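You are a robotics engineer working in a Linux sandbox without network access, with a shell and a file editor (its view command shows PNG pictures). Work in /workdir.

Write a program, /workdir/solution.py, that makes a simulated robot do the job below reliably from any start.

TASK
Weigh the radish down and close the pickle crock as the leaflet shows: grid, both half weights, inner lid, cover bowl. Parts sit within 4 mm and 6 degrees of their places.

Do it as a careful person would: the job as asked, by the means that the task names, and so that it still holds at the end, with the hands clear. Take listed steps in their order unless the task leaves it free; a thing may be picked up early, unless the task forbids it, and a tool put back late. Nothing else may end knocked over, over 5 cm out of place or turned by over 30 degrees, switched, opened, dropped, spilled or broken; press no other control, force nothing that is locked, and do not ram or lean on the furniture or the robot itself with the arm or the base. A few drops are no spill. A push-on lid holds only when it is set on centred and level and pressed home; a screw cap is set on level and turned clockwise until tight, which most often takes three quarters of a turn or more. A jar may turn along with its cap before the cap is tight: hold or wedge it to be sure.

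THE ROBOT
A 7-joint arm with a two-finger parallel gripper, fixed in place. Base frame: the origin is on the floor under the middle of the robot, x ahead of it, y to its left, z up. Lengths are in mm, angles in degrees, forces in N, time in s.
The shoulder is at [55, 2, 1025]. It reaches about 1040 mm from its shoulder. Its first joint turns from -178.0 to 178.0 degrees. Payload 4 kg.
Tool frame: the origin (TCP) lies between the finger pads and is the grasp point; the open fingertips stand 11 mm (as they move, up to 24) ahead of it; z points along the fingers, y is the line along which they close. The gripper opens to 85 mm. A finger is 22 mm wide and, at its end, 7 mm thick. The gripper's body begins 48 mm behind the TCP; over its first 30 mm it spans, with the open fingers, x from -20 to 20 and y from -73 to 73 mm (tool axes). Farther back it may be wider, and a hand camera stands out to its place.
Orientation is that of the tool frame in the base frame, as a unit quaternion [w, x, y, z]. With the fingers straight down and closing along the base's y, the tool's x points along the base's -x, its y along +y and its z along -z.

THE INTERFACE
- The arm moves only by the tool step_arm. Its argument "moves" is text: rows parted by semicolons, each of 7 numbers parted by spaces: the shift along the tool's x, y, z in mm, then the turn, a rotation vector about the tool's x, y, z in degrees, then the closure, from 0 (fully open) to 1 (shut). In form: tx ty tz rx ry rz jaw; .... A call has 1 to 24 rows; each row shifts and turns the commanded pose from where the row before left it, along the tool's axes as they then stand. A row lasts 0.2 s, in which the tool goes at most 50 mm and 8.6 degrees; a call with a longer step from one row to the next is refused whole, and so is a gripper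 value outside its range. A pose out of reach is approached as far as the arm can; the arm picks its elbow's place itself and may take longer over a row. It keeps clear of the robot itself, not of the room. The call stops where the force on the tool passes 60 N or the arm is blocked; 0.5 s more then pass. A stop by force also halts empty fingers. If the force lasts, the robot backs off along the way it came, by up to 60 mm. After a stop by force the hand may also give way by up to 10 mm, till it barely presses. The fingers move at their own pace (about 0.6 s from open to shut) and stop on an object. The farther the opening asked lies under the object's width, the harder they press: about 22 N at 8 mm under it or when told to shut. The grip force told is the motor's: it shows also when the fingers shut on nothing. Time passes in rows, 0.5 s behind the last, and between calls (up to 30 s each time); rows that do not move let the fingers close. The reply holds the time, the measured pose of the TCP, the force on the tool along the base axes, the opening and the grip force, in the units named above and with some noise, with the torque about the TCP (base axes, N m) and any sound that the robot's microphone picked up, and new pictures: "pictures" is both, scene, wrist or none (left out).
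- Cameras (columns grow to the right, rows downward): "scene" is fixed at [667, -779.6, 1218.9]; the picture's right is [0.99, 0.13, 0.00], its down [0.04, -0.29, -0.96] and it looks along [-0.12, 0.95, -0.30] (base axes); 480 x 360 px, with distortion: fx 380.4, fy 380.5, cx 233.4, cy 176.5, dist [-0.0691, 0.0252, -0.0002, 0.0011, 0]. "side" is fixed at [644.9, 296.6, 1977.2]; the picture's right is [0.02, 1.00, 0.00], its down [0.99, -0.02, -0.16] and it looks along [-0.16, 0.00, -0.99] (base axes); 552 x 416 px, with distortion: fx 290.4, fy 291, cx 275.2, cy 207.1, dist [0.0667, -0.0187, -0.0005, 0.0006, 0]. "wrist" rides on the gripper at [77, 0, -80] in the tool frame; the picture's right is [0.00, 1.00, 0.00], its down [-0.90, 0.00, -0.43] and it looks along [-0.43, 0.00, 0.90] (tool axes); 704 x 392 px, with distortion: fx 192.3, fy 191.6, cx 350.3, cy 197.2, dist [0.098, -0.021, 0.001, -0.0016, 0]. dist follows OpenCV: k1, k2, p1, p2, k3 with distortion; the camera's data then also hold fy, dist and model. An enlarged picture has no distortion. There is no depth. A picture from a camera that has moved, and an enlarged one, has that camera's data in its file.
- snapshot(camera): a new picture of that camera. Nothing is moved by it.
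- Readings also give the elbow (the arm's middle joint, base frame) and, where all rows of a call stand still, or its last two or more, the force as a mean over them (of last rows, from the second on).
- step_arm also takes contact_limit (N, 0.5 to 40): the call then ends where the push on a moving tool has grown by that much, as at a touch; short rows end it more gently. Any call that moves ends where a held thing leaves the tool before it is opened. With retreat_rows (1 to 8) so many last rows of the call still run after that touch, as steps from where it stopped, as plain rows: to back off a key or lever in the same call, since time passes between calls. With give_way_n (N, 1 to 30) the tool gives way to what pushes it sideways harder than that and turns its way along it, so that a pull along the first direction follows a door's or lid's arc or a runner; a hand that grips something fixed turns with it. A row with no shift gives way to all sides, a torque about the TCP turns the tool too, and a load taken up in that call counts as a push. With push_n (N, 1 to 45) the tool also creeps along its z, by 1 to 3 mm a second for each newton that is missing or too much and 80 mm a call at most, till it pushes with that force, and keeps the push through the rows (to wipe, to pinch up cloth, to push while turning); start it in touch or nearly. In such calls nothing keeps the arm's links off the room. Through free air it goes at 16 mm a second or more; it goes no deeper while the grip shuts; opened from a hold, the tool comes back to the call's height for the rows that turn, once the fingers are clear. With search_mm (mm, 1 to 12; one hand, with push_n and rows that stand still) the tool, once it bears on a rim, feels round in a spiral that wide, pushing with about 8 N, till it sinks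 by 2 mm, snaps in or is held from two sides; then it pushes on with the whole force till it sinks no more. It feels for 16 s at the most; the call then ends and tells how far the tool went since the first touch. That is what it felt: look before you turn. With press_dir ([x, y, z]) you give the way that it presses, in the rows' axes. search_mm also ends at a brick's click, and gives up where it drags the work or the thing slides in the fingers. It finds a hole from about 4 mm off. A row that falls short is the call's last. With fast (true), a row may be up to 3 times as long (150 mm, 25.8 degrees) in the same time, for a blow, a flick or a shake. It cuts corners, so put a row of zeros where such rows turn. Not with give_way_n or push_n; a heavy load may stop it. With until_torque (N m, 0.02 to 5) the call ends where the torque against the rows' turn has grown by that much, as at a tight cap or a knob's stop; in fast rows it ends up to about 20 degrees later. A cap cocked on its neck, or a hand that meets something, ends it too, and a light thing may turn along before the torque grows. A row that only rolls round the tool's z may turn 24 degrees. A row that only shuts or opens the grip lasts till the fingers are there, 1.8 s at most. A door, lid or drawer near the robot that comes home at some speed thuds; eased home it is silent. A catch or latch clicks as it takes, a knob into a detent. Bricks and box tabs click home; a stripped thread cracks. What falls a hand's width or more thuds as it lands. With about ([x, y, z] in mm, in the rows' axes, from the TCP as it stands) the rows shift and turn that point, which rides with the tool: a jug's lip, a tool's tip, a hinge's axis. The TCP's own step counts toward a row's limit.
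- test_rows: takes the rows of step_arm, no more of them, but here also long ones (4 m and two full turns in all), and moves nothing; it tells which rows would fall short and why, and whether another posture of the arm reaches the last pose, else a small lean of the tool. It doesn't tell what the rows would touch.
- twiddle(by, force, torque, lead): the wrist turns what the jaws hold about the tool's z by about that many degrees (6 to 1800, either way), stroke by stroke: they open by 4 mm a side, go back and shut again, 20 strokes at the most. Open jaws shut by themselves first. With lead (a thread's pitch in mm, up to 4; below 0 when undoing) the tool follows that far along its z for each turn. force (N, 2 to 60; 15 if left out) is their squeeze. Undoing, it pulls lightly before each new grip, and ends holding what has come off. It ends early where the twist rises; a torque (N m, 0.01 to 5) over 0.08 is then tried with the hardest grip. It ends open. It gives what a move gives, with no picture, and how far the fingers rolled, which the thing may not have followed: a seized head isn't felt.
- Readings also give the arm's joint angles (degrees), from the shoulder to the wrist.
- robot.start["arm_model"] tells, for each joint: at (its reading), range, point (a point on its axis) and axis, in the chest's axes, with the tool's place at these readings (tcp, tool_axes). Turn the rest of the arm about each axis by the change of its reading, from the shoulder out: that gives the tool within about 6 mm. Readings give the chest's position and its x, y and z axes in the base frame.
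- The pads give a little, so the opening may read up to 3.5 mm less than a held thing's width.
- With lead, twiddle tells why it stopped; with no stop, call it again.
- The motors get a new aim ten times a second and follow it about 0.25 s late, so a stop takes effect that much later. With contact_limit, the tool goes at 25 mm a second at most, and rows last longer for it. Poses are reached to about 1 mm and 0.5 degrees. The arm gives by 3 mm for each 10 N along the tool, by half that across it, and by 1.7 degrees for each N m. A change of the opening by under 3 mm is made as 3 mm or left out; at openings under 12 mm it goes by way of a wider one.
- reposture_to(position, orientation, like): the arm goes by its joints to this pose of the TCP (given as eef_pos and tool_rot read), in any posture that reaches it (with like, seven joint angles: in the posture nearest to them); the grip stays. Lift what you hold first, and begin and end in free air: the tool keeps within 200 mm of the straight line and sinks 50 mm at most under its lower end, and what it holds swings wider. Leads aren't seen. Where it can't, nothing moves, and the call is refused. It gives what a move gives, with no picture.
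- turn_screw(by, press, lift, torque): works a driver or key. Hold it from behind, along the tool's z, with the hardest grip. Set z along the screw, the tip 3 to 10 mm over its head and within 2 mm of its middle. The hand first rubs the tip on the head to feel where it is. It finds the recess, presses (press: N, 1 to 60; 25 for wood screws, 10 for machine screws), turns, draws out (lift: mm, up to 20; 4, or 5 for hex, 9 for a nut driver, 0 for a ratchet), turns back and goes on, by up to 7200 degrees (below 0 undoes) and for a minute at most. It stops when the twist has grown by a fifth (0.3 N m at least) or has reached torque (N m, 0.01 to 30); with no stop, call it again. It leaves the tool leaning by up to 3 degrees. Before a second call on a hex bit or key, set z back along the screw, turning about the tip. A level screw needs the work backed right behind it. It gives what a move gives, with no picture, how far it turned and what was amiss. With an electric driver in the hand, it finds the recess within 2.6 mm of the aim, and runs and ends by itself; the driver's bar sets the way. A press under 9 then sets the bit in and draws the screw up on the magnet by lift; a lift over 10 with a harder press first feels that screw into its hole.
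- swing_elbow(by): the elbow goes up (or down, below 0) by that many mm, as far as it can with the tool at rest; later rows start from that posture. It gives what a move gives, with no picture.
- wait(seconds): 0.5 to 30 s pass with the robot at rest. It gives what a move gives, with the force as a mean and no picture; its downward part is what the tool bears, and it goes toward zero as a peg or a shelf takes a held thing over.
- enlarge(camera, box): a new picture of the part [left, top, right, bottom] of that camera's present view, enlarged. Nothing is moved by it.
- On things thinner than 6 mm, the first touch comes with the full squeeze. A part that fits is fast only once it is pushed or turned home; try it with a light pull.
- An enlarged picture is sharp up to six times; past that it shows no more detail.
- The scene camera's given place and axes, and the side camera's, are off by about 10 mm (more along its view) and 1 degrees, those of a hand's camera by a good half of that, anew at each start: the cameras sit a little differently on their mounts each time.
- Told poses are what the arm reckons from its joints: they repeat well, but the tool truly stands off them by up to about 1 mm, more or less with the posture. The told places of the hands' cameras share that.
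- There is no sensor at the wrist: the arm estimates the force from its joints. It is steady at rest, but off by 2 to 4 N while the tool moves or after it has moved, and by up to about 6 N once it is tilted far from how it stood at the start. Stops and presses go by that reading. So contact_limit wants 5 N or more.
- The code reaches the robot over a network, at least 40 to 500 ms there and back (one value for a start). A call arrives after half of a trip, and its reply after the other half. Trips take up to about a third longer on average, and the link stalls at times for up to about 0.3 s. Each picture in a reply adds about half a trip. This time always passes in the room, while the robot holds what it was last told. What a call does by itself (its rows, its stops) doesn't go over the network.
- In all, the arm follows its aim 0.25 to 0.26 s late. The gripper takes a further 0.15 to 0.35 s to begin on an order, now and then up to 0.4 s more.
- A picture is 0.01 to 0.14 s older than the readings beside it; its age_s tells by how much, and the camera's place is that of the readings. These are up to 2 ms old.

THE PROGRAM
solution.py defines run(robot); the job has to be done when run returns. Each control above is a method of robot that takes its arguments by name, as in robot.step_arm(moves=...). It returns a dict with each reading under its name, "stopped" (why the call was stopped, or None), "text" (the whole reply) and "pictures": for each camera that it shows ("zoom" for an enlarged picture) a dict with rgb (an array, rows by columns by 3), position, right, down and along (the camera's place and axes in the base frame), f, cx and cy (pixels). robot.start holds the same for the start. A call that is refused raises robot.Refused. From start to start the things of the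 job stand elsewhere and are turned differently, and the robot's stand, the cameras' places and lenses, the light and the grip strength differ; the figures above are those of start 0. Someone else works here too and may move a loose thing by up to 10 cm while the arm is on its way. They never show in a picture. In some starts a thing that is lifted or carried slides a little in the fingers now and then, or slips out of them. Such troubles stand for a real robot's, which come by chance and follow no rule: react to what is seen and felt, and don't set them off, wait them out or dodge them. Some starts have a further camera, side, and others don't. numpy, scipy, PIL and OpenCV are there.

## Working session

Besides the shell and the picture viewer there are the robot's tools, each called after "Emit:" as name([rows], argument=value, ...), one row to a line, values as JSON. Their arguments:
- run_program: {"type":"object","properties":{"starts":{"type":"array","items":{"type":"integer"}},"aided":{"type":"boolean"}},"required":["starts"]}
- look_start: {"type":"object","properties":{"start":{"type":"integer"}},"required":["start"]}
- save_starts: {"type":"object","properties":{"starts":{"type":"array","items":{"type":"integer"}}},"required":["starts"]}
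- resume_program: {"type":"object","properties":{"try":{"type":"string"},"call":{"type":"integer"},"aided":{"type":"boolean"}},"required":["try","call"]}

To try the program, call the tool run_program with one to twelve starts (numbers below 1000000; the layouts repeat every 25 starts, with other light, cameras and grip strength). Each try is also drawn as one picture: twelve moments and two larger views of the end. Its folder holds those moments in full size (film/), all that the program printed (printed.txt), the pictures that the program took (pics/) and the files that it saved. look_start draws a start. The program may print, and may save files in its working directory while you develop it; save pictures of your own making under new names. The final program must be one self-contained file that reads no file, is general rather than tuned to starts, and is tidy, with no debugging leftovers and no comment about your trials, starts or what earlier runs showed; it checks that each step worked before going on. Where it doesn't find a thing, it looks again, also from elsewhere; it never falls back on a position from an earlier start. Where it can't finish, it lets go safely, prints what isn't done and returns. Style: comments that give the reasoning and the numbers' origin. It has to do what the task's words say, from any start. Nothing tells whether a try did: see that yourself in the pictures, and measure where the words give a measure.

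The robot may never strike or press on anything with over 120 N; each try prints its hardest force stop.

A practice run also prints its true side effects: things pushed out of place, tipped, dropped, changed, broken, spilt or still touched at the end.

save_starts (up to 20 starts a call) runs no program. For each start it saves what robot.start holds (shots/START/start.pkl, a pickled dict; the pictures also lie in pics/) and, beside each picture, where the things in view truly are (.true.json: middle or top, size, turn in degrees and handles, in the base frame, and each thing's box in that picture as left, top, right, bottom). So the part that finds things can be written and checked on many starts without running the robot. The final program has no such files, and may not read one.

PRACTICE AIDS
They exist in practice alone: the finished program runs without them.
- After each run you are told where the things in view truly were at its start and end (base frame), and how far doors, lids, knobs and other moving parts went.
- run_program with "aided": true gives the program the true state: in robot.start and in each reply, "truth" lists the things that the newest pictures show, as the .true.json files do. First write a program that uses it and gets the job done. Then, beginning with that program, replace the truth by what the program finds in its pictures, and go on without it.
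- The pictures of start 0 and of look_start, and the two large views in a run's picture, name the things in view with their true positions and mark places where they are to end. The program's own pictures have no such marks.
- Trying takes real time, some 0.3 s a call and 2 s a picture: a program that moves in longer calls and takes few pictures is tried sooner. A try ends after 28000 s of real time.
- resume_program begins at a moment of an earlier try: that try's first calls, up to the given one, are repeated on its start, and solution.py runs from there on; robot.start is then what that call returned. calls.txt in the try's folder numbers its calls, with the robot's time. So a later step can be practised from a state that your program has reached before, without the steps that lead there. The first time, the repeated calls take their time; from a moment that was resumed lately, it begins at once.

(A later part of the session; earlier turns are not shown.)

Emit:
run_program(starts=[6001,6003,6005,6007,6009,6011,6013,6015,6017,6019,6021,6023])

```text
start 6001: the program ran to its end; ended at 273 s after 122 calls; force stops 0; side effects: none; picture: runs/041_start6001/film.png
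truly, at the start (base frame, mm): bamboo grid middle [365.0, 351.0, 754.0], turned -65.0 degrees; half weight middle [503.0, 287.0, 756.0], turned 9.0 degrees; half weight middle [376.0, 496.0, 756.0], turned -11.0 degrees; inner lid middle [339.0, -71.0, 755.0], turned -35.0 degrees; cover bowl middle [492.0, -407.0, 784.0], turned -19.0 degrees
truly, at the end (base frame, mm): bamboo grid middle [530.0, 0.0, 872.0], turned -91.0 degrees; half weight middle [501.0, 0.0, 879.0], turned 90.0 degrees; half weight middle [558.0, 0.0, 879.0], turned -91.0 degrees; inner lid middle [531.0, 0.0, 916.0], turned -6.0 degrees; cover bowl middle [531.0, 0.0, 916.0], turned 9.0 degrees; pickle crock middle [530.0, 0.0, 824.0], turned -90.0 degrees
The radish is weighed down and the crock is closed.

start 6003: the program ran to its end; ended at 271 s after 138 calls; force stops 0; side effects: none; picture: runs/041_start6003/film.png
truly, at the start (base frame, mm): bamboo grid middle [161.0, 485.0, 754.0], turned 114.0 degrees; half weight middle [321.0, 539.0, 756.0], turned -110.0 degrees; half weight middle [19.0, 611.0, 756.0], turned 115.0 degrees; inner lid middle [323.0, 305.0, 755.0], turned 163.0 degrees; cover bowl middle [547.0, 247.0, 784.0], turned 103.0 degrees; pickle crock middle [445.0, 446.0, 824.0], turned -45.0 degrees
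truly, at the end (base frame, mm): bamboo grid middle [446.0, 446.0, 872.0], turned 135.0 degrees; half weight middle [424.0, 426.0, 879.0], turned 135.0 degrees; half weight middle [466.0, 467.0, 879.0], turned -44.0 degrees; inner lid middle [446.0, 446.0, 916.0], turned 120.0 degrees; cover bowl middle [445.0, 446.0, 916.0], turned 118.0 degrees; pickle crock middle [445.0, 446.0, 824.0], turned -45.0 degrees
Trouble with the inner lid: the fingers read 0 mm, so they do not hold its handle.
The radish is weighed down and the crock is closed.

start 6005: the program ran to its end; ended at 281 s after 154 calls; force stops 0; side effects: none; picture: runs/041_start6005/film.png
truly, at the start (base frame, mm): bamboo grid middle [517.0, 216.0, 754.0], turned -71.0 degrees; half weight middle [347.0, 34.0, 756.0], turned -164.0 degrees; half weight middle [413.0, 437.0, 756.0], turned -148.0 degrees; inner lid middle [344.0, -111.0, 755.0], turned 143.0 degrees; cover bowl middle [452.0, -319.0, 784.0], turned -125.0 degrees; pickle crock middle [530.0, 0.0, 824.0], turned -90.0 degrees
truly, at the end (base frame, mm): bamboo grid middle [531.0, -1.0, 872.0], turned -91.0 degrees; half weight middle [560.0, 0.0, 879.0], turned -90.0 degrees; half weight middle [503.0, 1.0, 879.0], turned 90.0 degrees; inner lid middle [530.0, 0.0, 916.0], turned 169.0 degrees; cover bowl middle [530.0, 0.0, 916.0], turned -95.0 degrees; pickle crock middle [530.0, 0.0, 824.0], turned -90.0 degrees
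Trouble with the grid: the fingers read 0 mm, so they do not hold its handle.
Trouble with the grid: the fingers read 0 mm, so they do not hold its handle.
The radish is weighed down and the crock is closed.

start 6007: the program ran to its end; ended at 271 s after 123 calls; force stops 0; side effects: none; picture: runs/041_start6007/film.png
truly, at the start (base frame, mm): bamboo grid middle [437.0, -25.0, 754.0], turned -173.0 degrees; half weight middle [661.0, 146.0, 756.0], turned 171.0 degrees; half weight middle [462.0, 246.0, 756.0], turned 113.0 degrees; inner lid middle [562.0, -223.0, 755.0], turned -178.0 degrees; cover bowl middle [492.0, -427.0, 784.0], turned 176.0 degrees
truly, at the end (base frame, mm): bamboo grid middle [631.0, -1.0, 872.0], turned 90.0 degrees; half weight middle [603.0, 0.0, 879.0], turned 90.0 degrees; half weight middle [660.0, 0.0, 879.0], turned -90.0 degrees; inner lid middle [631.0, 0.0, 916.0], turned -148.0 degrees; cover bowl middle [630.0, 0.0, 916.0], turned -154.0 degrees; pickle crock middle [630.0, 0.0, 824.0], turned -90.0 degrees
The radish is weighed down and the crock is closed.

start 6009: the program ran to its end; ended at 239 s after 122 calls; force stops 0; side effects: none; picture: runs/041_start6009/film.png
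truly, at the start (base frame, mm): bamboo grid middle [247.0, 359.0, 754.0], turned 79.0 degrees; half weight middle [327.0, 503.0, 756.0], turned 128.0 degrees; half weight middle [56.0, 508.0, 756.0], turned -48.0 degrees; inner lid middle [517.0, 38.0, 755.0], turned 10.0 degrees; cover bowl middle [693.0, 136.0, 784.0], turned 66.0 degrees; pickle crock middle [516.0, 304.0, 824.0], turned -45.0 degrees
truly, at the end (base frame, mm): bamboo grid middle [517.0, 305.0, 872.0], turned -45.0 degrees; half weight middle [537.0, 325.0, 879.0], turned -45.0 degrees; half weight middle [497.0, 284.0, 879.0], turned 135.0 degrees; inner lid middle [516.0, 305.0, 916.0], turned 55.0 degrees; cover bowl middle [517.0, 304.0, 916.0], turned 111.0 degrees; pickle crock middle [516.0, 304.0, 824.0], turned -45.0 degrees
The radish is weighed down and the crock is closed.

start 6011: the program ran to its end; ended at 257 s after 122 calls; force stops 0; side effects: none; picture: runs/041_start6011/film.png
truly, at the start (base frame, mm): bamboo grid middle [217.0, 399.0, 754.0], turned 73.0 degrees; half weight middle [355.0, 517.0, 756.0], turned -90.0 degrees; half weight middle [120.0, 492.0, 756.0], turned 22.0 degrees; inner lid middle [363.0, 135.0, 755.0], turned -22.0 degrees; cover bowl middle [721.0, -10.0, 784.0], turned 132.0 degrees; pickle crock middle [445.0, 375.0, 824.0], turned -45.0 degrees
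truly, at the end (base frame, mm): bamboo grid middle [445.0, 375.0, 872.0], turned -45.0 degrees; half weight middle [425.0, 354.0, 879.0], turned 135.0 degrees; half weight middle [466.0, 396.0, 879.0], turned -45.0 degrees; inner lid middle [446.0, 375.0, 916.0], turned -10.0 degrees; cover bowl middle [446.0, 375.0, 916.0], turned 179.0 degrees; pickle crock middle [445.0, 375.0, 824.0], turned -45.0 degrees
The radish is weighed down and the crock is closed.

start 6013: the program ran to its end; ended at 224 s after 123 calls; force stops 0; side effects: none; picture: runs/041_start6013/film.png
truly, at the start (base frame, mm): bamboo grid middle [280.0, 586.0, 754.0], turned -59.0 degrees; half weight middle [145.0, 429.0, 756.0], turned 128.0 degrees; half weight middle [150.0, 658.0, 756.0], turned -45.0 degrees; inner lid middle [606.0, 326.0, 755.0], turned 161.0 degrees; cover bowl middle [561.0, 68.0, 784.0], turned -50.0 degrees; pickle crock middle [410.0, 410.0, 824.0], turned -45.0 degrees
truly, at the end (base frame, mm): bamboo grid middle [410.0, 411.0, 872.0], turned -45.0 degrees; half weight middle [431.0, 431.0, 879.0], turned -45.0 degrees; half weight middle [391.0, 390.0, 879.0], turned 135.0 degrees; inner lid middle [410.0, 410.0, 916.0], turned 175.0 degrees; cover bowl middle [410.0, 410.0, 916.0], turned -6.0 degrees; pickle crock middle [410.0, 410.0, 824.0], turned -45.0 degrees
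The radish is weighed down and the crock is closed.

start 6015: the program ran to its end; ended at 289 s after 139 calls; force stops 0; side effects: none; picture: runs/041_start6015/film.png
truly, at the start (base frame, mm): bamboo grid middle [338.0, 390.0, 754.0], turned 81.0 degrees; half weight middle [278.0, 541.0, 756.0], turned -106.0 degrees; half weight middle [178.0, 597.0, 756.0], turned 68.0 degrees; inner lid middle [434.0, 110.0, 755.0], turned 9.0 degrees; cover bowl middle [611.0, 7.0, 784.0], turned -114.0 degrees; leaflet middle [367.0, 719.0, 873.0], turned -51.0 degrees
truly, at the end (base frame, mm): bamboo grid middle [517.0, 303.0, 872.0], turned -45.0 degrees; half weight middle [496.0, 284.0, 879.0], turned 135.0 degrees; half weight middle [536.0, 326.0, 879.0], turned -45.0 degrees; inner lid middle [516.0, 304.0, 916.0], turned 24.0 degrees; cover bowl middle [516.0, 305.0, 916.0], turned -70.0 degrees; pickle crock middle [516.0, 304.0, 824.0], turned -45.0 degrees
Trouble with the cover bowl: the fingers read 0 mm, so they do not hold its handle.
The radish is weighed down and the crock is closed.

start 6017: the program ran to its end; ended at 247 s after 135 calls; force stops 0; side effects: none; picture: runs/041_start6017/film.png
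truly, at the start (base frame, mm): bamboo grid middle [247.0, 287.0, 754.0], turned -35.0 degrees; half weight middle [310.0, 478.0, 756.0], turned 2.0 degrees; half weight middle [97.0, 587.0, 756.0], turned -133.0 degrees; inner lid middle [654.0, 215.0, 755.0], turned -47.0 degrees; cover bowl middle [741.0, -27.0, 784.0], turned 89.0 degrees
truly, at the end (base frame, mm): bamboo grid middle [481.0, 341.0, 872.0], turned 135.0 degrees; half weight middle [500.0, 360.0, 879.0], turned -45.0 degrees; half weight middle [460.0, 320.0, 879.0], turned 135.0 degrees; inner lid middle [480.0, 340.0, 916.0], turned -1.0 degrees; cover bowl middle [481.0, 340.0, 916.0], turned 134.0 degrees; pickle crock middle [481.0, 340.0, 824.0], turned -45.0 degrees
Trouble with the inner lid: it is no longer where it was.
The radish is weighed down and the crock is closed.

start 6019: the program ran to its end; ended at 222 s after 122 calls; force stops 0; side effects: none; picture: runs/041_start6019/film.png
truly, at the start (base frame, mm): bamboo grid middle [217.0, 340.0, 754.0], turned -109.0 degrees; half weight middle [322.0, 428.0, 756.0], turned 1.0 degrees; half weight middle [152.0, 639.0, 756.0], turned -40.0 degrees; inner lid middle [563.0, 53.0, 755.0], turned -162.0 degrees; cover bowl middle [771.0, 115.0, 784.0], turned 138.0 degrees; pickle crock middle [481.0, 340.0, 824.0], turned -45.0 degrees
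truly, at the end (base frame, mm): bamboo grid middle [481.0, 341.0, 872.0], turned 135.0 degrees; half weight middle [461.0, 320.0, 879.0], turned 135.0 degrees; half weight middle [502.0, 360.0, 879.0], turned -45.0 degrees; inner lid middle [481.0, 340.0, 916.0], turned -120.0 degrees; cover bowl middle [481.0, 340.0, 916.0], turned -180.0 degrees; pickle crock middle [481.0, 340.0, 824.0], turned -45.0 degrees
The radish is weighed down and the crock is closed.

start 6021: the program ran to its end; ended at 315 s after 188 calls; force stops 0; side effects: none; picture: runs/041_start6021/film.png
truly, at the start (base frame, mm): bamboo grid middle [356.0, 44.0, 754.0], turned -36.0 degrees; half weight middle [503.0, 194.0, 756.0], turned -22.0 degrees; half weight middle [367.0, 224.0, 756.0], turned -118.0 degrees; inner lid middle [630.0, -327.0, 755.0], turned 12.0 degrees; cover bowl middle [434.0, -554.0, 784.0], turned 32.0 degrees; pickle crock middle [480.0, -150.0, 824.0], turned -90.0 degrees
truly, at the end (base frame, mm): bamboo grid middle [480.0, -150.0, 872.0], turned -90.0 degrees; half weight middle [453.0, -150.0, 879.0], turned 90.0 degrees; half weight middle [509.0, -150.0, 879.0], turned -89.0 degrees; inner lid middle [480.0, -150.0, 916.0], turned 3.0 degrees; cover bowl middle [480.0, -150.0, 916.0], turned 62.0 degrees; pickle crock middle [480.0, -150.0, 824.0], turned -90.0 degrees
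Trouble with the half weight: the fingers read 0 mm, so they do not hold its handle.
Trouble with the inner lid: the fingers read 0 mm, so they do not hold its handle.
Trouble with the inner lid: the fingers read 0 mm, so they do not hold its handle.
Trouble with the inner lid: the fingers read 0 mm, so they do not hold its handle.
The radish is weighed down and the crock is closed.

start 6023: the program ran to its end; ended at 264 s after 134 calls; force stops 0; side effects: none; picture: runs/041_start6023/film.png
truly, at the start (base frame, mm): bamboo grid middle [398.0, 64.0, 754.0], turned 26.0 degrees; half weight middle [416.0, 278.0, 756.0], turned 150.0 degrees; half weight middle [438.0, 490.0, 756.0], turned 155.0 degrees; inner lid middle [400.0, -169.0, 755.0], turned -79.0 degrees; cover bowl middle [438.0, -389.0, 784.0], turned -70.0 degrees
truly, at the end (base frame, mm): bamboo grid middle [581.0, 0.0, 872.0], turned -90.0 degrees; half weight middle [610.0, 0.0, 879.0], turned -90.0 degrees; half weight middle [551.0, 0.0, 879.0], turned 90.0 degrees; inner lid middle [580.0, 0.0, 916.0], turned -49.0 degrees; cover bowl middle [580.0, 0.0, 916.0], turned -10.0 degrees; pickle crock middle [580.0, 0.0, 824.0], turned -90.0 degrees
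Trouble with the grid: it is no longer where it was.
The radish is weighed down and the crock is closed.
```

```bash
cd /workdir; md5sum solution.py old/final_candidate.py; ls runs | tail -3
```

```text
6542b69efc69aedcbf32b1674653d6e6  solution.py
6542b69efc69aedcbf32b1674653d6e6  old/final_candidate.py
041_start6019
041_start6021
041_start6023
```

Emit:
run_program(starts=[6000,6002,6004,6006,6008,6010,6012,6016,6018,6020,6022,6024])

```text
start 6000: the program ran to its end; ended at 249 s after 134 calls; force stops 0; side effects: none; picture: runs/042_start6000/film.png
truly, at the start (base frame, mm): bamboo grid middle [271.0, 277.0, 754.0], turned 91.0 degrees; half weight middle [383.0, 413.0, 756.0], turned 43.0 degrees; half weight middle [103.0, 477.0, 756.0], turned -79.0 degrees; inner lid middle [705.0, 168.0, 755.0], turned -124.0 degrees; cover bowl middle [836.0, 20.0, 784.0], turned 167.0 degrees; pickle crock middle [516.0, 304.0, 824.0], turned -45.0 degrees
truly, at the end (base frame, mm): bamboo grid middle [516.0, 304.0, 872.0], turned -45.0 degrees; half weight middle [536.0, 323.0, 879.0], turned -46.0 degrees; half weight middle [495.0, 284.0, 879.0], turned 134.0 degrees; inner lid middle [517.0, 304.0, 916.0], turned -79.0 degrees; cover bowl middle [516.0, 305.0, 916.0], turned -148.0 degrees; pickle crock middle [516.0, 304.0, 824.0], turned -45.0 degrees
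Trouble with the cover bowl: it is no longer where it was.
The radish is weighed down and the crock is closed.

start 6002: the program ran to its end; ended at 262 s after 135 calls; force stops 0; side effects: none; picture: runs/042_start6002/film.png
truly, at the start (base frame, mm): bamboo grid middle [249.0, 444.0, 754.0], turned -25.0 degrees; half weight middle [250.0, 631.0, 756.0], turned 24.0 degrees; half weight middle [123.0, 590.0, 756.0], turned 98.0 degrees; inner lid middle [320.0, 207.0, 755.0], turned -171.0 degrees; cover bowl middle [601.0, 76.0, 784.0], turned 97.0 degrees; pickle crock middle [445.0, 375.0, 824.0], turned -45.0 degrees
truly, at the end (base frame, mm): bamboo grid middle [445.0, 376.0, 872.0], turned 134.0 degrees; half weight middle [425.0, 356.0, 879.0], turned 134.0 degrees; half weight middle [465.0, 395.0, 879.0], turned -46.0 degrees; inner lid middle [445.0, 375.0, 916.0], turned -156.0 degrees; cover bowl middle [445.0, 375.0, 916.0], turned 143.0 degrees; pickle crock middle [445.0, 375.0, 824.0], turned -45.0 degrees
Trouble with the grid: it is no longer where it was.
The radish is weighed down and the crock is closed.

start 6004: the program ran to its end; ended at 257 s after 135 calls; force stops 0; side effects: none; picture: runs/042_start6004/film.png
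truly, at the start (base frame, mm): bamboo grid middle [505.0, 185.0, 754.0], turned -77.0 degrees; half weight middle [498.0, 335.0, 756.0], turned 62.0 degrees; half weight middle [381.0, 481.0, 756.0], turned 49.0 degrees; inner lid middle [410.0, -280.0, 755.0], turned 60.0 degrees; cover bowl middle [576.0, -326.0, 784.0], turned 93.0 degrees; pickle crock middle [580.0, 0.0, 824.0], turned -90.0 degrees
truly, at the end (base frame, mm): bamboo grid middle [580.0, 0.0, 872.0], turned 90.0 degrees; half weight middle [551.0, 1.0, 879.0], turned 90.0 degrees; half weight middle [609.0, 0.0, 879.0], turned -90.0 degrees; inner lid middle [580.0, -1.0, 916.0], turned 90.0 degrees; cover bowl middle [580.0, 0.0, 916.0], turned 123.0 degrees; pickle crock middle [580.0, 0.0, 824.0], turned -90.0 degrees
Trouble with the half weight: it is no longer where it was.
The radish is weighed down and the crock is closed.

start 6006: the program ran to its end; ended at 277 s after 158 calls; force stops 0; side effects: none; picture: runs/042_start6006/film.png
truly, at the start (base frame, mm): bamboo grid middle [446.0, 55.0, 754.0], turned 96.0 degrees; half weight middle [544.0, 196.0, 756.0], turned -78.0 degrees; half weight middle [492.0, 319.0, 756.0], turned 135.0 degrees; inner lid middle [546.0, -351.0, 755.0], turned -80.0 degrees; cover bowl middle [543.0, -583.0, 784.0], turned 68.0 degrees; pickle crock middle [480.0, -150.0, 824.0], turned -90.0 degrees
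truly, at the end (base frame, mm): bamboo grid middle [481.0, -149.0, 872.0], turned -91.0 degrees; half weight middle [509.0, -150.0, 879.0], turned -90.0 degrees; half weight middle [451.0, -150.0, 879.0], turned 89.0 degrees; inner lid middle [481.0, -150.0, 916.0], turned -85.0 degrees; cover bowl middle [480.0, -150.0, 916.0], turned 98.0 degrees; pickle crock middle [480.0, -150.0, 824.0], turned -90.0 degrees
Trouble with the inner lid: the fingers read 0 mm, so they do not hold its handle.
The radish is weighed down and the crock is closed.

start 6008: the program ran to its end; ended at 301 s after 171 calls; force stops 0; side effects: none; picture: runs/042_start6008/film.png
truly, at the start (base frame, mm): bamboo grid middle [293.0, -110.0, 754.0], turned -102.0 degrees; half weight middle [411.0, 145.0, 756.0], turned 150.0 degrees; half weight middle [363.0, 278.0, 756.0], turned 47.0 degrees; inner lid middle [392.0, -355.0, 755.0], turned 58.0 degrees; cover bowl middle [444.0, -530.0, 784.0], turned -97.0 degrees; pickle crock middle [480.0, -150.0, 824.0], turned -90.0 degrees
truly, at the end (base frame, mm): bamboo grid middle [480.0, -151.0, 872.0], turned -90.0 degrees; half weight middle [452.0, -150.0, 879.0], turned 90.0 degrees; half weight middle [509.0, -149.0, 879.0], turned -90.0 degrees; inner lid middle [480.0, -151.0, 916.0], turned 90.0 degrees; cover bowl middle [481.0, -151.0, 916.0], turned -67.0 degrees; pickle crock middle [480.0, -150.0, 824.0], turned -90.0 degrees
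Trouble with the grid: the fingers read 0 mm, so they do not hold its handle.
Trouble with the grid: the fingers read 0 mm, so they do not hold its handle.
Trouble with the grid: the fingers read 0 mm, so they do not hold its handle.
The radish is weighed down and the crock is closed.

start 6010: the program ran to its end; ended at 223 s after 122 calls; force stops 0; side effects: none; picture: runs/042_start6010/film.png
truly, at the start (base frame, mm): bamboo grid middle [272.0, 291.0, 754.0], turned 83.0 degrees; half weight middle [171.0, 549.0, 756.0], turned -12.0 degrees; half weight middle [137.0, 722.0, 756.0], turned 57.0 degrees; inner lid middle [387.0, 111.0, 755.0], turned -21.0 degrees; cover bowl middle [602.0, 10.0, 784.0], turned 122.0 degrees; pickle crock middle [410.0, 410.0, 824.0], turned -45.0 degrees
truly, at the end (base frame, mm): bamboo grid middle [410.0, 411.0, 872.0], turned 135.0 degrees; half weight middle [431.0, 431.0, 879.0], turned -45.0 degrees; half weight middle [391.0, 391.0, 879.0], turned 134.0 degrees; inner lid middle [411.0, 411.0, 916.0], turned -6.0 degrees; cover bowl middle [410.0, 410.0, 916.0], turned 167.0 degrees; pickle crock middle [410.0, 410.0, 824.0], turned -45.0 degrees
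The radish is weighed down and the crock is closed.

start 6012: the program ran to its end; ended at 209 s after 123 calls; force stops 0; side effects: none; picture: runs/042_start6012/film.png
truly, at the start (base frame, mm): bamboo grid middle [308.0, 69.0, 754.0], turned 96.0 degrees; half weight middle [399.0, 213.0, 756.0], turned 62.0 degrees; half weight middle [328.0, 379.0, 756.0], turned -30.0 degrees; inner lid middle [331.0, -351.0, 755.0], turned -37.0 degrees; cover bowl middle [552.0, -313.0, 784.0], turned -73.0 degrees; pickle crock middle [480.0, -100.0, 824.0], turned -90.0 degrees
truly, at the end (base frame, mm): bamboo grid middle [480.0, -100.0, 872.0], turned -90.0 degrees; half weight middle [451.0, -99.0, 879.0], turned 90.0 degrees; half weight middle [507.0, -99.0, 879.0], turned -90.0 degrees; inner lid middle [480.0, -99.0, 916.0], turned 23.0 degrees; cover bowl middle [481.0, -100.0, 916.0], turned -47.0 degrees; pickle crock middle [480.0, -100.0, 824.0], turned -90.0 degrees
The radish is weighed down and the crock is closed.

start 6016: the program ran to its end; ended at 284 s after 140 calls; force stops 0; side effects: none; picture: runs/042_start6016/film.png
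truly, at the start (base frame, mm): bamboo grid middle [331.0, 619.0, 754.0], turned -134.0 degrees; half weight middle [177.0, 572.0, 756.0], turned 88.0 degrees; half weight middle [45.0, 738.0, 756.0], turned 148.0 degrees; inner lid middle [640.0, 372.0, 755.0], turned 25.0 degrees; cover bowl middle [682.0, 173.0, 784.0], turned -139.0 degrees; pickle crock middle [445.0, 446.0, 824.0], turned -45.0 degrees
truly, at the end (base frame, mm): bamboo grid middle [445.0, 445.0, 872.0], turned -45.0 degrees; half weight middle [425.0, 426.0, 879.0], turned 135.0 degrees; half weight middle [466.0, 466.0, 879.0], turned -45.0 degrees; inner lid middle [445.0, 446.0, 916.0], turned 34.0 degrees; cover bowl middle [446.0, 446.0, 916.0], turned -126.0 degrees; pickle crock middle [445.0, 446.0, 824.0], turned -45.0 degrees
Trouble with the cover bowl: the fingers read 0 mm, so they do not hold its handle.
The radish is weighed down and the crock is closed.

start 6018: the program ran to its end; ended at 235 s after 122 calls; force stops 0; side effects: none; picture: runs/042_start6018/film.png
truly, at the start (base frame, mm): bamboo grid middle [236.0, 628.0, 754.0], turned 177.0 degrees; half weight middle [245.0, 384.0, 756.0], turned -113.0 degrees; half weight middle [46.0, 673.0, 756.0], turned -74.0 degrees; inner lid middle [573.0, 311.0, 755.0], turned -8.0 degrees; cover bowl middle [643.0, 86.0, 784.0], turned -96.0 degrees; pickle crock middle [410.0, 481.0, 824.0], turned -45.0 degrees
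truly, at the end (base frame, mm): bamboo grid middle [409.0, 482.0, 872.0], turned -45.0 degrees; half weight middle [431.0, 501.0, 879.0], turned -45.0 degrees; half weight middle [389.0, 460.0, 879.0], turned 135.0 degrees; inner lid middle [410.0, 481.0, 916.0], turned 6.0 degrees; cover bowl middle [410.0, 481.0, 916.0], turned -51.0 degrees; pickle crock middle [410.0, 481.0, 824.0], turned -45.0 degrees
The radish is weighed down and the crock is closed.

start 6020: the program ran to its end; ended at 274 s after 138 calls; force stops 0; side effects: none; picture: runs/042_start6020/film.png
truly, at the start (base frame, mm): bamboo grid middle [334.0, 211.0, 754.0], turned -161.0 degrees; half weight middle [396.0, 401.0, 756.0], turned 14.0 degrees; half weight middle [145.0, 441.0, 756.0], turned 138.0 degrees; inner lid middle [591.0, 94.0, 755.0], turned -72.0 degrees; cover bowl middle [797.0, -88.0, 784.0], turned -113.0 degrees; pickle crock middle [516.0, 304.0, 824.0], turned -45.0 degrees; leaflet middle [414.0, 671.0, 873.0], turned -36.0 degrees
truly, at the end (base frame, mm): bamboo grid middle [516.0, 305.0, 872.0], turned 135.0 degrees; half weight middle [537.0, 325.0, 879.0], turned -45.0 degrees; half weight middle [495.0, 284.0, 879.0], turned 134.0 degrees; inner lid middle [516.0, 305.0, 916.0], turned -31.0 degrees; cover bowl middle [517.0, 303.0, 916.0], turned -68.0 degrees; pickle crock middle [516.0, 304.0, 824.0], turned -45.0 degrees
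Trouble with the inner lid: the fingers read 0 mm, so they do not hold its handle.
The radish is weighed down and the crock is closed.

start 6022: the program ran to its end; ended at 220 s after 123 calls; force stops 0; side effects: none; picture: runs/042_start6022/film.png
truly, at the start (base frame, mm): bamboo grid middle [124.0, 439.0, 754.0], turned -70.0 degrees; half weight middle [211.0, 548.0, 756.0], turned -157.0 degrees; half weight middle [23.0, 744.0, 756.0], turned -146.0 degrees; inner lid middle [456.0, 239.0, 755.0], turned -43.0 degrees; cover bowl middle [584.0, 28.0, 784.0], turned 119.0 degrees; pickle crock middle [375.0, 445.0, 824.0], turned -45.0 degrees
truly, at the end (base frame, mm): bamboo grid middle [376.0, 446.0, 872.0], turned -45.0 degrees; half weight middle [354.0, 426.0, 879.0], turned 135.0 degrees; half weight middle [395.0, 465.0, 879.0], turned -45.0 degrees; inner lid middle [374.0, 446.0, 916.0], turned -28.0 degrees; cover bowl middle [374.0, 446.0, 916.0], turned 164.0 degrees; pickle crock middle [375.0, 445.0, 824.0], turned -45.0 degrees
The radish is weighed down and the crock is closed.

start 6024: the program ran to its end; ended at 216 s after 122 calls; force stops 0; side effects: none; picture: runs/042_start6024/film.png
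truly, at the start (base frame, mm): bamboo grid middle [318.0, 432.0, 754.0], turned -142.0 degrees; half weight middle [242.0, 628.0, 756.0], turned 11.0 degrees; half weight middle [129.0, 493.0, 756.0], turned -30.0 degrees; inner lid middle [695.0, 312.0, 755.0], turned -40.0 degrees; cover bowl middle [753.0, 20.0, 784.0], turned 173.0 degrees; pickle crock middle [516.0, 375.0, 824.0], turned -45.0 degrees
truly, at the end (base frame, mm): bamboo grid middle [515.0, 375.0, 872.0], turned 135.0 degrees; half weight middle [496.0, 355.0, 879.0], turned 135.0 degrees; half weight middle [535.0, 394.0, 879.0], turned -45.0 degrees; inner lid middle [516.0, 376.0, 916.0], turned -25.0 degrees; cover bowl middle [516.0, 375.0, 916.0], turned -142.0 degrees; pickle crock middle [516.0, 375.0, 824.0], turned -45.0 degrees
The radish is weighed down and the crock is closed.
```

```bash
cd /workdir && md5sum solution.py old/final_candidate.py && python3 -m py_compile solution.py && wc -l solution.py && grep -nE "truth|open\(|pickle\.|imwrite|np\.save|np\.load|DEBUG|dev" solution.py | head -20; ls runs | tail -5; ls runs/042_start6024
```

```text
6542b69efc69aedcbf32b1674653d6e6  solution.py
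6542b69efc69aedcbf32b1674653d6e6  old/final_candidate.py
1174 solution.py
042_start6016
042_start6018
042_start6020
042_start6022
042_start6024
calls.txt
film
film.png
pics
printed.txt
solution.py
```

View /workdir/runs/042_start6024/film.png

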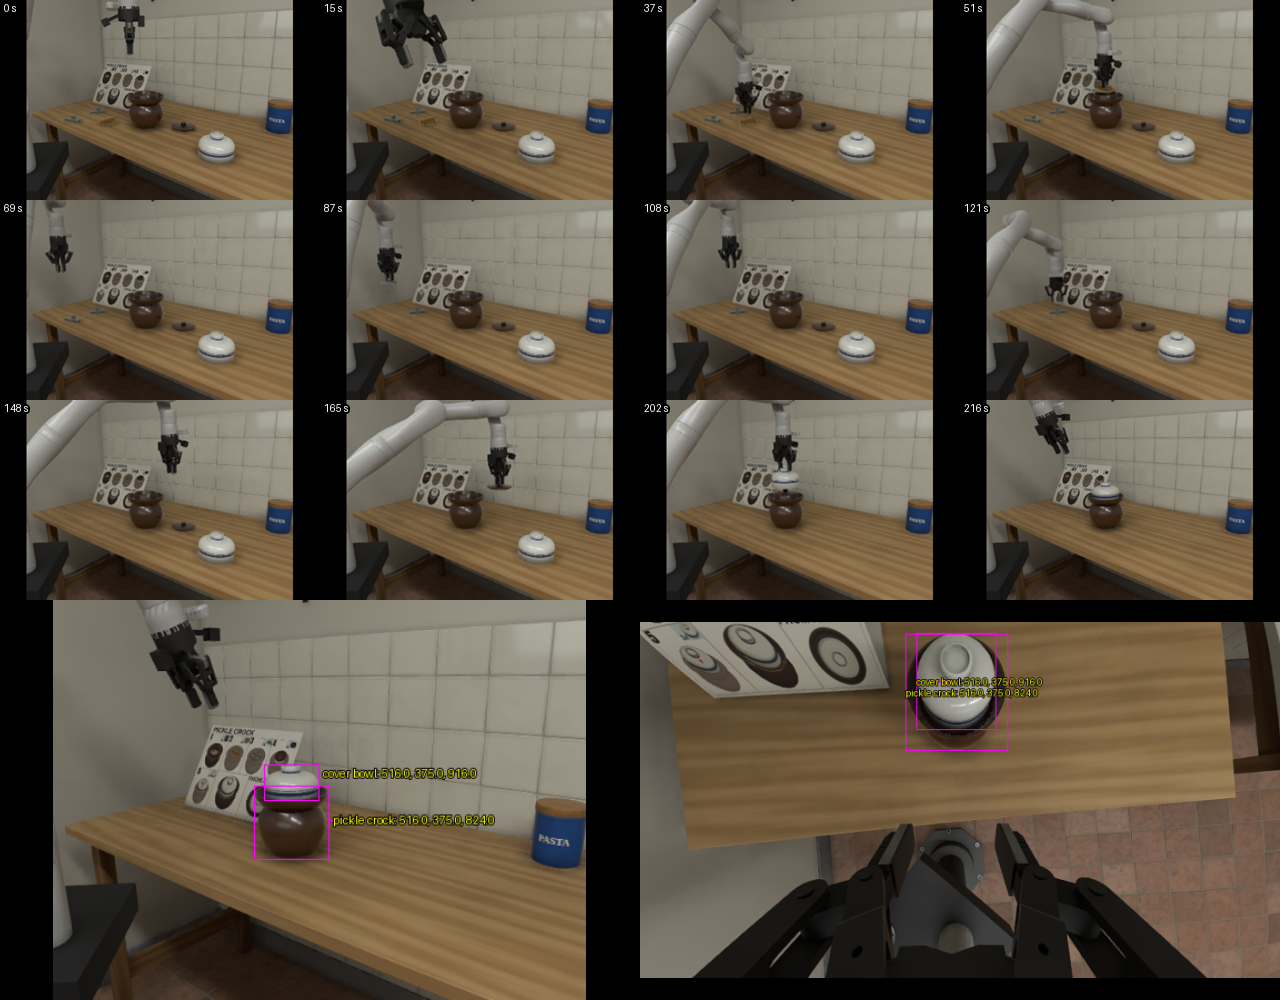

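```bash
cd /workdir && d=$(ls -d runs/*_start6006 | tail -1); echo $d; cat $d/printed.txt; cut -c1-170 $d/calls.txt; for r in runs/04[12]_start60*; do echo "$r $(md5sum < $r/solution.py | cut -c1-8) $(tail -1 $r/printed.txt)"; done
```

```text
runs/042_start6006
Trouble with the inner lid: the fingers read 0 mm, so they do not hold its handle.
The radish is weighed down and the crock is closed.
1 7.7 s reposture_to
2 7.9 s enlarge
3 8.4 s enlarge
4 8.8 s snapshot
5 11.7 s step_arm
6 11.8 s snapshot
7 14.9 s step_arm
8 15.1 s snapshot
9 22.3 s step_arm
10 22.4 s snapshot
11 22.7 s enlarge
12 26.4 s step_arm
13 26.6 s snapshot
14 27.2 s enlarge
15 30.9 s step_arm
16 37.9 s step_arm
17 38.0 s enlarge
18 39.1 s step_arm
19 41.4 s step_arm
20 43.0 s step_arm
21 46.5 s step_arm
22 49.7 s step_arm
23 52.8 s step_arm
24 52.9 s enlarge
25 54.2 s step_arm
26 54.3 s enlarge
27 55.5 s step_arm
28 58.6 s step_arm
29 60.5 s step_arm
30 61.8 s step_arm
31 64.6 s step_arm
32 67.5 s step_arm
33 67.6 s snapshot
34 67.8 s enlarge
35 73.2 s step_arm
36 73.3 s snapshot
37 74.3 s enlarge
38 76.5 s step_arm
39 83.4 s step_arm
40 83.5 s enlarge
41 84.6 s step_arm
42 87.0 s step_arm
43 88.7 s step_arm
44 92.1 s step_arm
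45 94.7 s step_arm
46 94.9 s enlarge
47 96.1 s step_arm
48 96.2 s enlarge
49 97.4 s step_arm
50 100.5 s step_arm
51 102.4 s step_arm
52 103.8 s step_arm
53 106.1 s step_arm
54 107.8 s step_arm
55 107.9 s snapshot
56 108.1 s enlarge
57 110.3 s step_arm
58 112.5 s step_arm
59 112.7 s enlarge
60 113.7 s step_arm
61 116.1 s step_arm
62 117.6 s step_arm
63 119.6 s step_arm
64 120.5 s step_arm
65 120.6 s enlarge
66 121.8 s step_arm
67 121.9 s enlarge
68 123.0 s step_arm
69 126.2 s step_arm
70 128.1 s step_arm
71 129.6 s step_arm
72 131.8 s step_arm
73 133.4 s step_arm
74 133.6 s snapshot
75 133.8 s enlarge
76 139.3 s step_arm
77 139.5 s snapshot
78 140.2 s enlarge
79 142.2 s step_arm
80 149.2 s step_arm
81 149.3 s enlarge
82 150.4 s step_arm
83 152.8 s step_arm
84 154.5 s step_arm
85 157.9 s step_arm
86 161.1 s step_arm
87 161.3 s enlarge
88 162.4 s step_arm
89 162.5 s enlarge
90 163.6 s step_arm
91 166.8 s step_arm
92 168.6 s step_arm
93 170.0 s step_arm
94 172.4 s step_arm
95 174.1 s step_arm
96 174.2 s snapshot
97 174.4 s enlarge
98 177.9 s step_arm
99 178.0 s snapshot
100 178.2 s enlarge
101 180.1 s step_arm
102 187.8 s step_arm
103 187.9 s enlarge
104 189.0 s step_arm
105 191.2 s step_arm
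106 193.2 s step_arm
107 195.0 s step_arm
108 196.0 s step_arm
109 197.5 s step_arm
110 200.5 s step_arm
111 202.9 s step_arm
112 203.0 s snapshot
113 203.2 s enlarge
114 205.6 s step_arm
115 205.7 s snapshot
116 206.0 s enlarge
117 207.4 s step_arm
118 214.4 s step_arm
119 214.6 s enlarge
120 215.6 s step_arm
121 218.1 s step_arm
122 220.0 s step_arm
123 223.5 s step_arm
124 225.5 s step_arm
125 225.6 s enlarge
126 226.8 s step_arm
127 226.9 s enlarge
128 228.1 s step_arm
129 229.3 s step_arm
130 231.4 s step_arm
131 232.8 s step_arm
132 234.9 s step_arm
133 235.9 s step_arm
134 236.1 s snapshot
135 236.2 s enlarge
136 239.8 s step_arm
137 239.9 s snapshot
138 240.2 s enlarge
139 242.2 s step_arm
140 249.4 s step_arm
141 249.5 s enlarge
142 250.7 s step_arm
143 253.2 s step_arm
144 255.3 s step_arm
145 258.9 s step_arm
146 262.1 s step_arm
147 262.3 s enlarge
148 263.5 s step_arm
149 263.6 s enlarge
150 264.8 s step_arm
151 267.4 s step_arm
152 269.4 s step_arm
153 270.8 s step_arm
154 272.7 s step_arm
155 274.5 s step_arm
156 274.7 s snapshot
157 274.9 s enlarge
158 277.2 s step_arm
runs/041_start6001 6542b69e The radish is weighed down and the crock is closed.
runs/041_start6003 6542b69e The radish is weighed down and the crock is closed.
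runs/041_start6005 6542b69e The radish is weighed down and the crock is closed.
runs/041_start6007 6542b69e The radish is weighed down and the crock is closed.
runs/041_start6009 6542b69e The radish is weighed down and the crock is closed.
runs/041_start6011 6542b69e The radish is weighed down and the crock is closed.
runs/041_start6013 6542b69e The radish is weighed down and the crock is closed.
runs/041_start6015 6542b69e The radish is weighed down and the crock is closed.
runs/041_start6017 6542b69e The radish is weighed down and the crock is closed.
runs/041_start6019 6542b69e The radish is weighed down and the crock is closed.
runs/041_start6021 6542b69e The radish is weighed down and the crock is closed.
runs/041_start6023 6542b69e The radish is weighed down and the crock is closed.
runs/042_start6000 6542b69e The radish is weighed down and the crock is closed.
runs/042_start6002 6542b69e The radish is weighed down and the crock is closed.
runs/042_start6004 6542b69e The radish is weighed down and the crock is closed.
runs/042_start6006 6542b69e The radish is weighed down and the crock is closed.
runs/042_start6008 6542b69e The radish is weighed down and the crock is closed.
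runs/042_start6010 6542b69e The radish is weighed down and the crock is closed.
runs/042_start6012 6542b69e The radish is weighed down and the crock is closed.
runs/042_start6016 6542b69e The radish is weighed down and the crock is closed.
runs/042_start6018 6542b69e The radish is weighed down and the crock is closed.
runs/042_start6020 6542b69e The radish is weighed down and the crock is closed.
runs/042_start6022 6542b69e The radish is weighed down and the crock is closed.
runs/042_start6024 6542b69e The radish is weighed down and the crock is closed.
```

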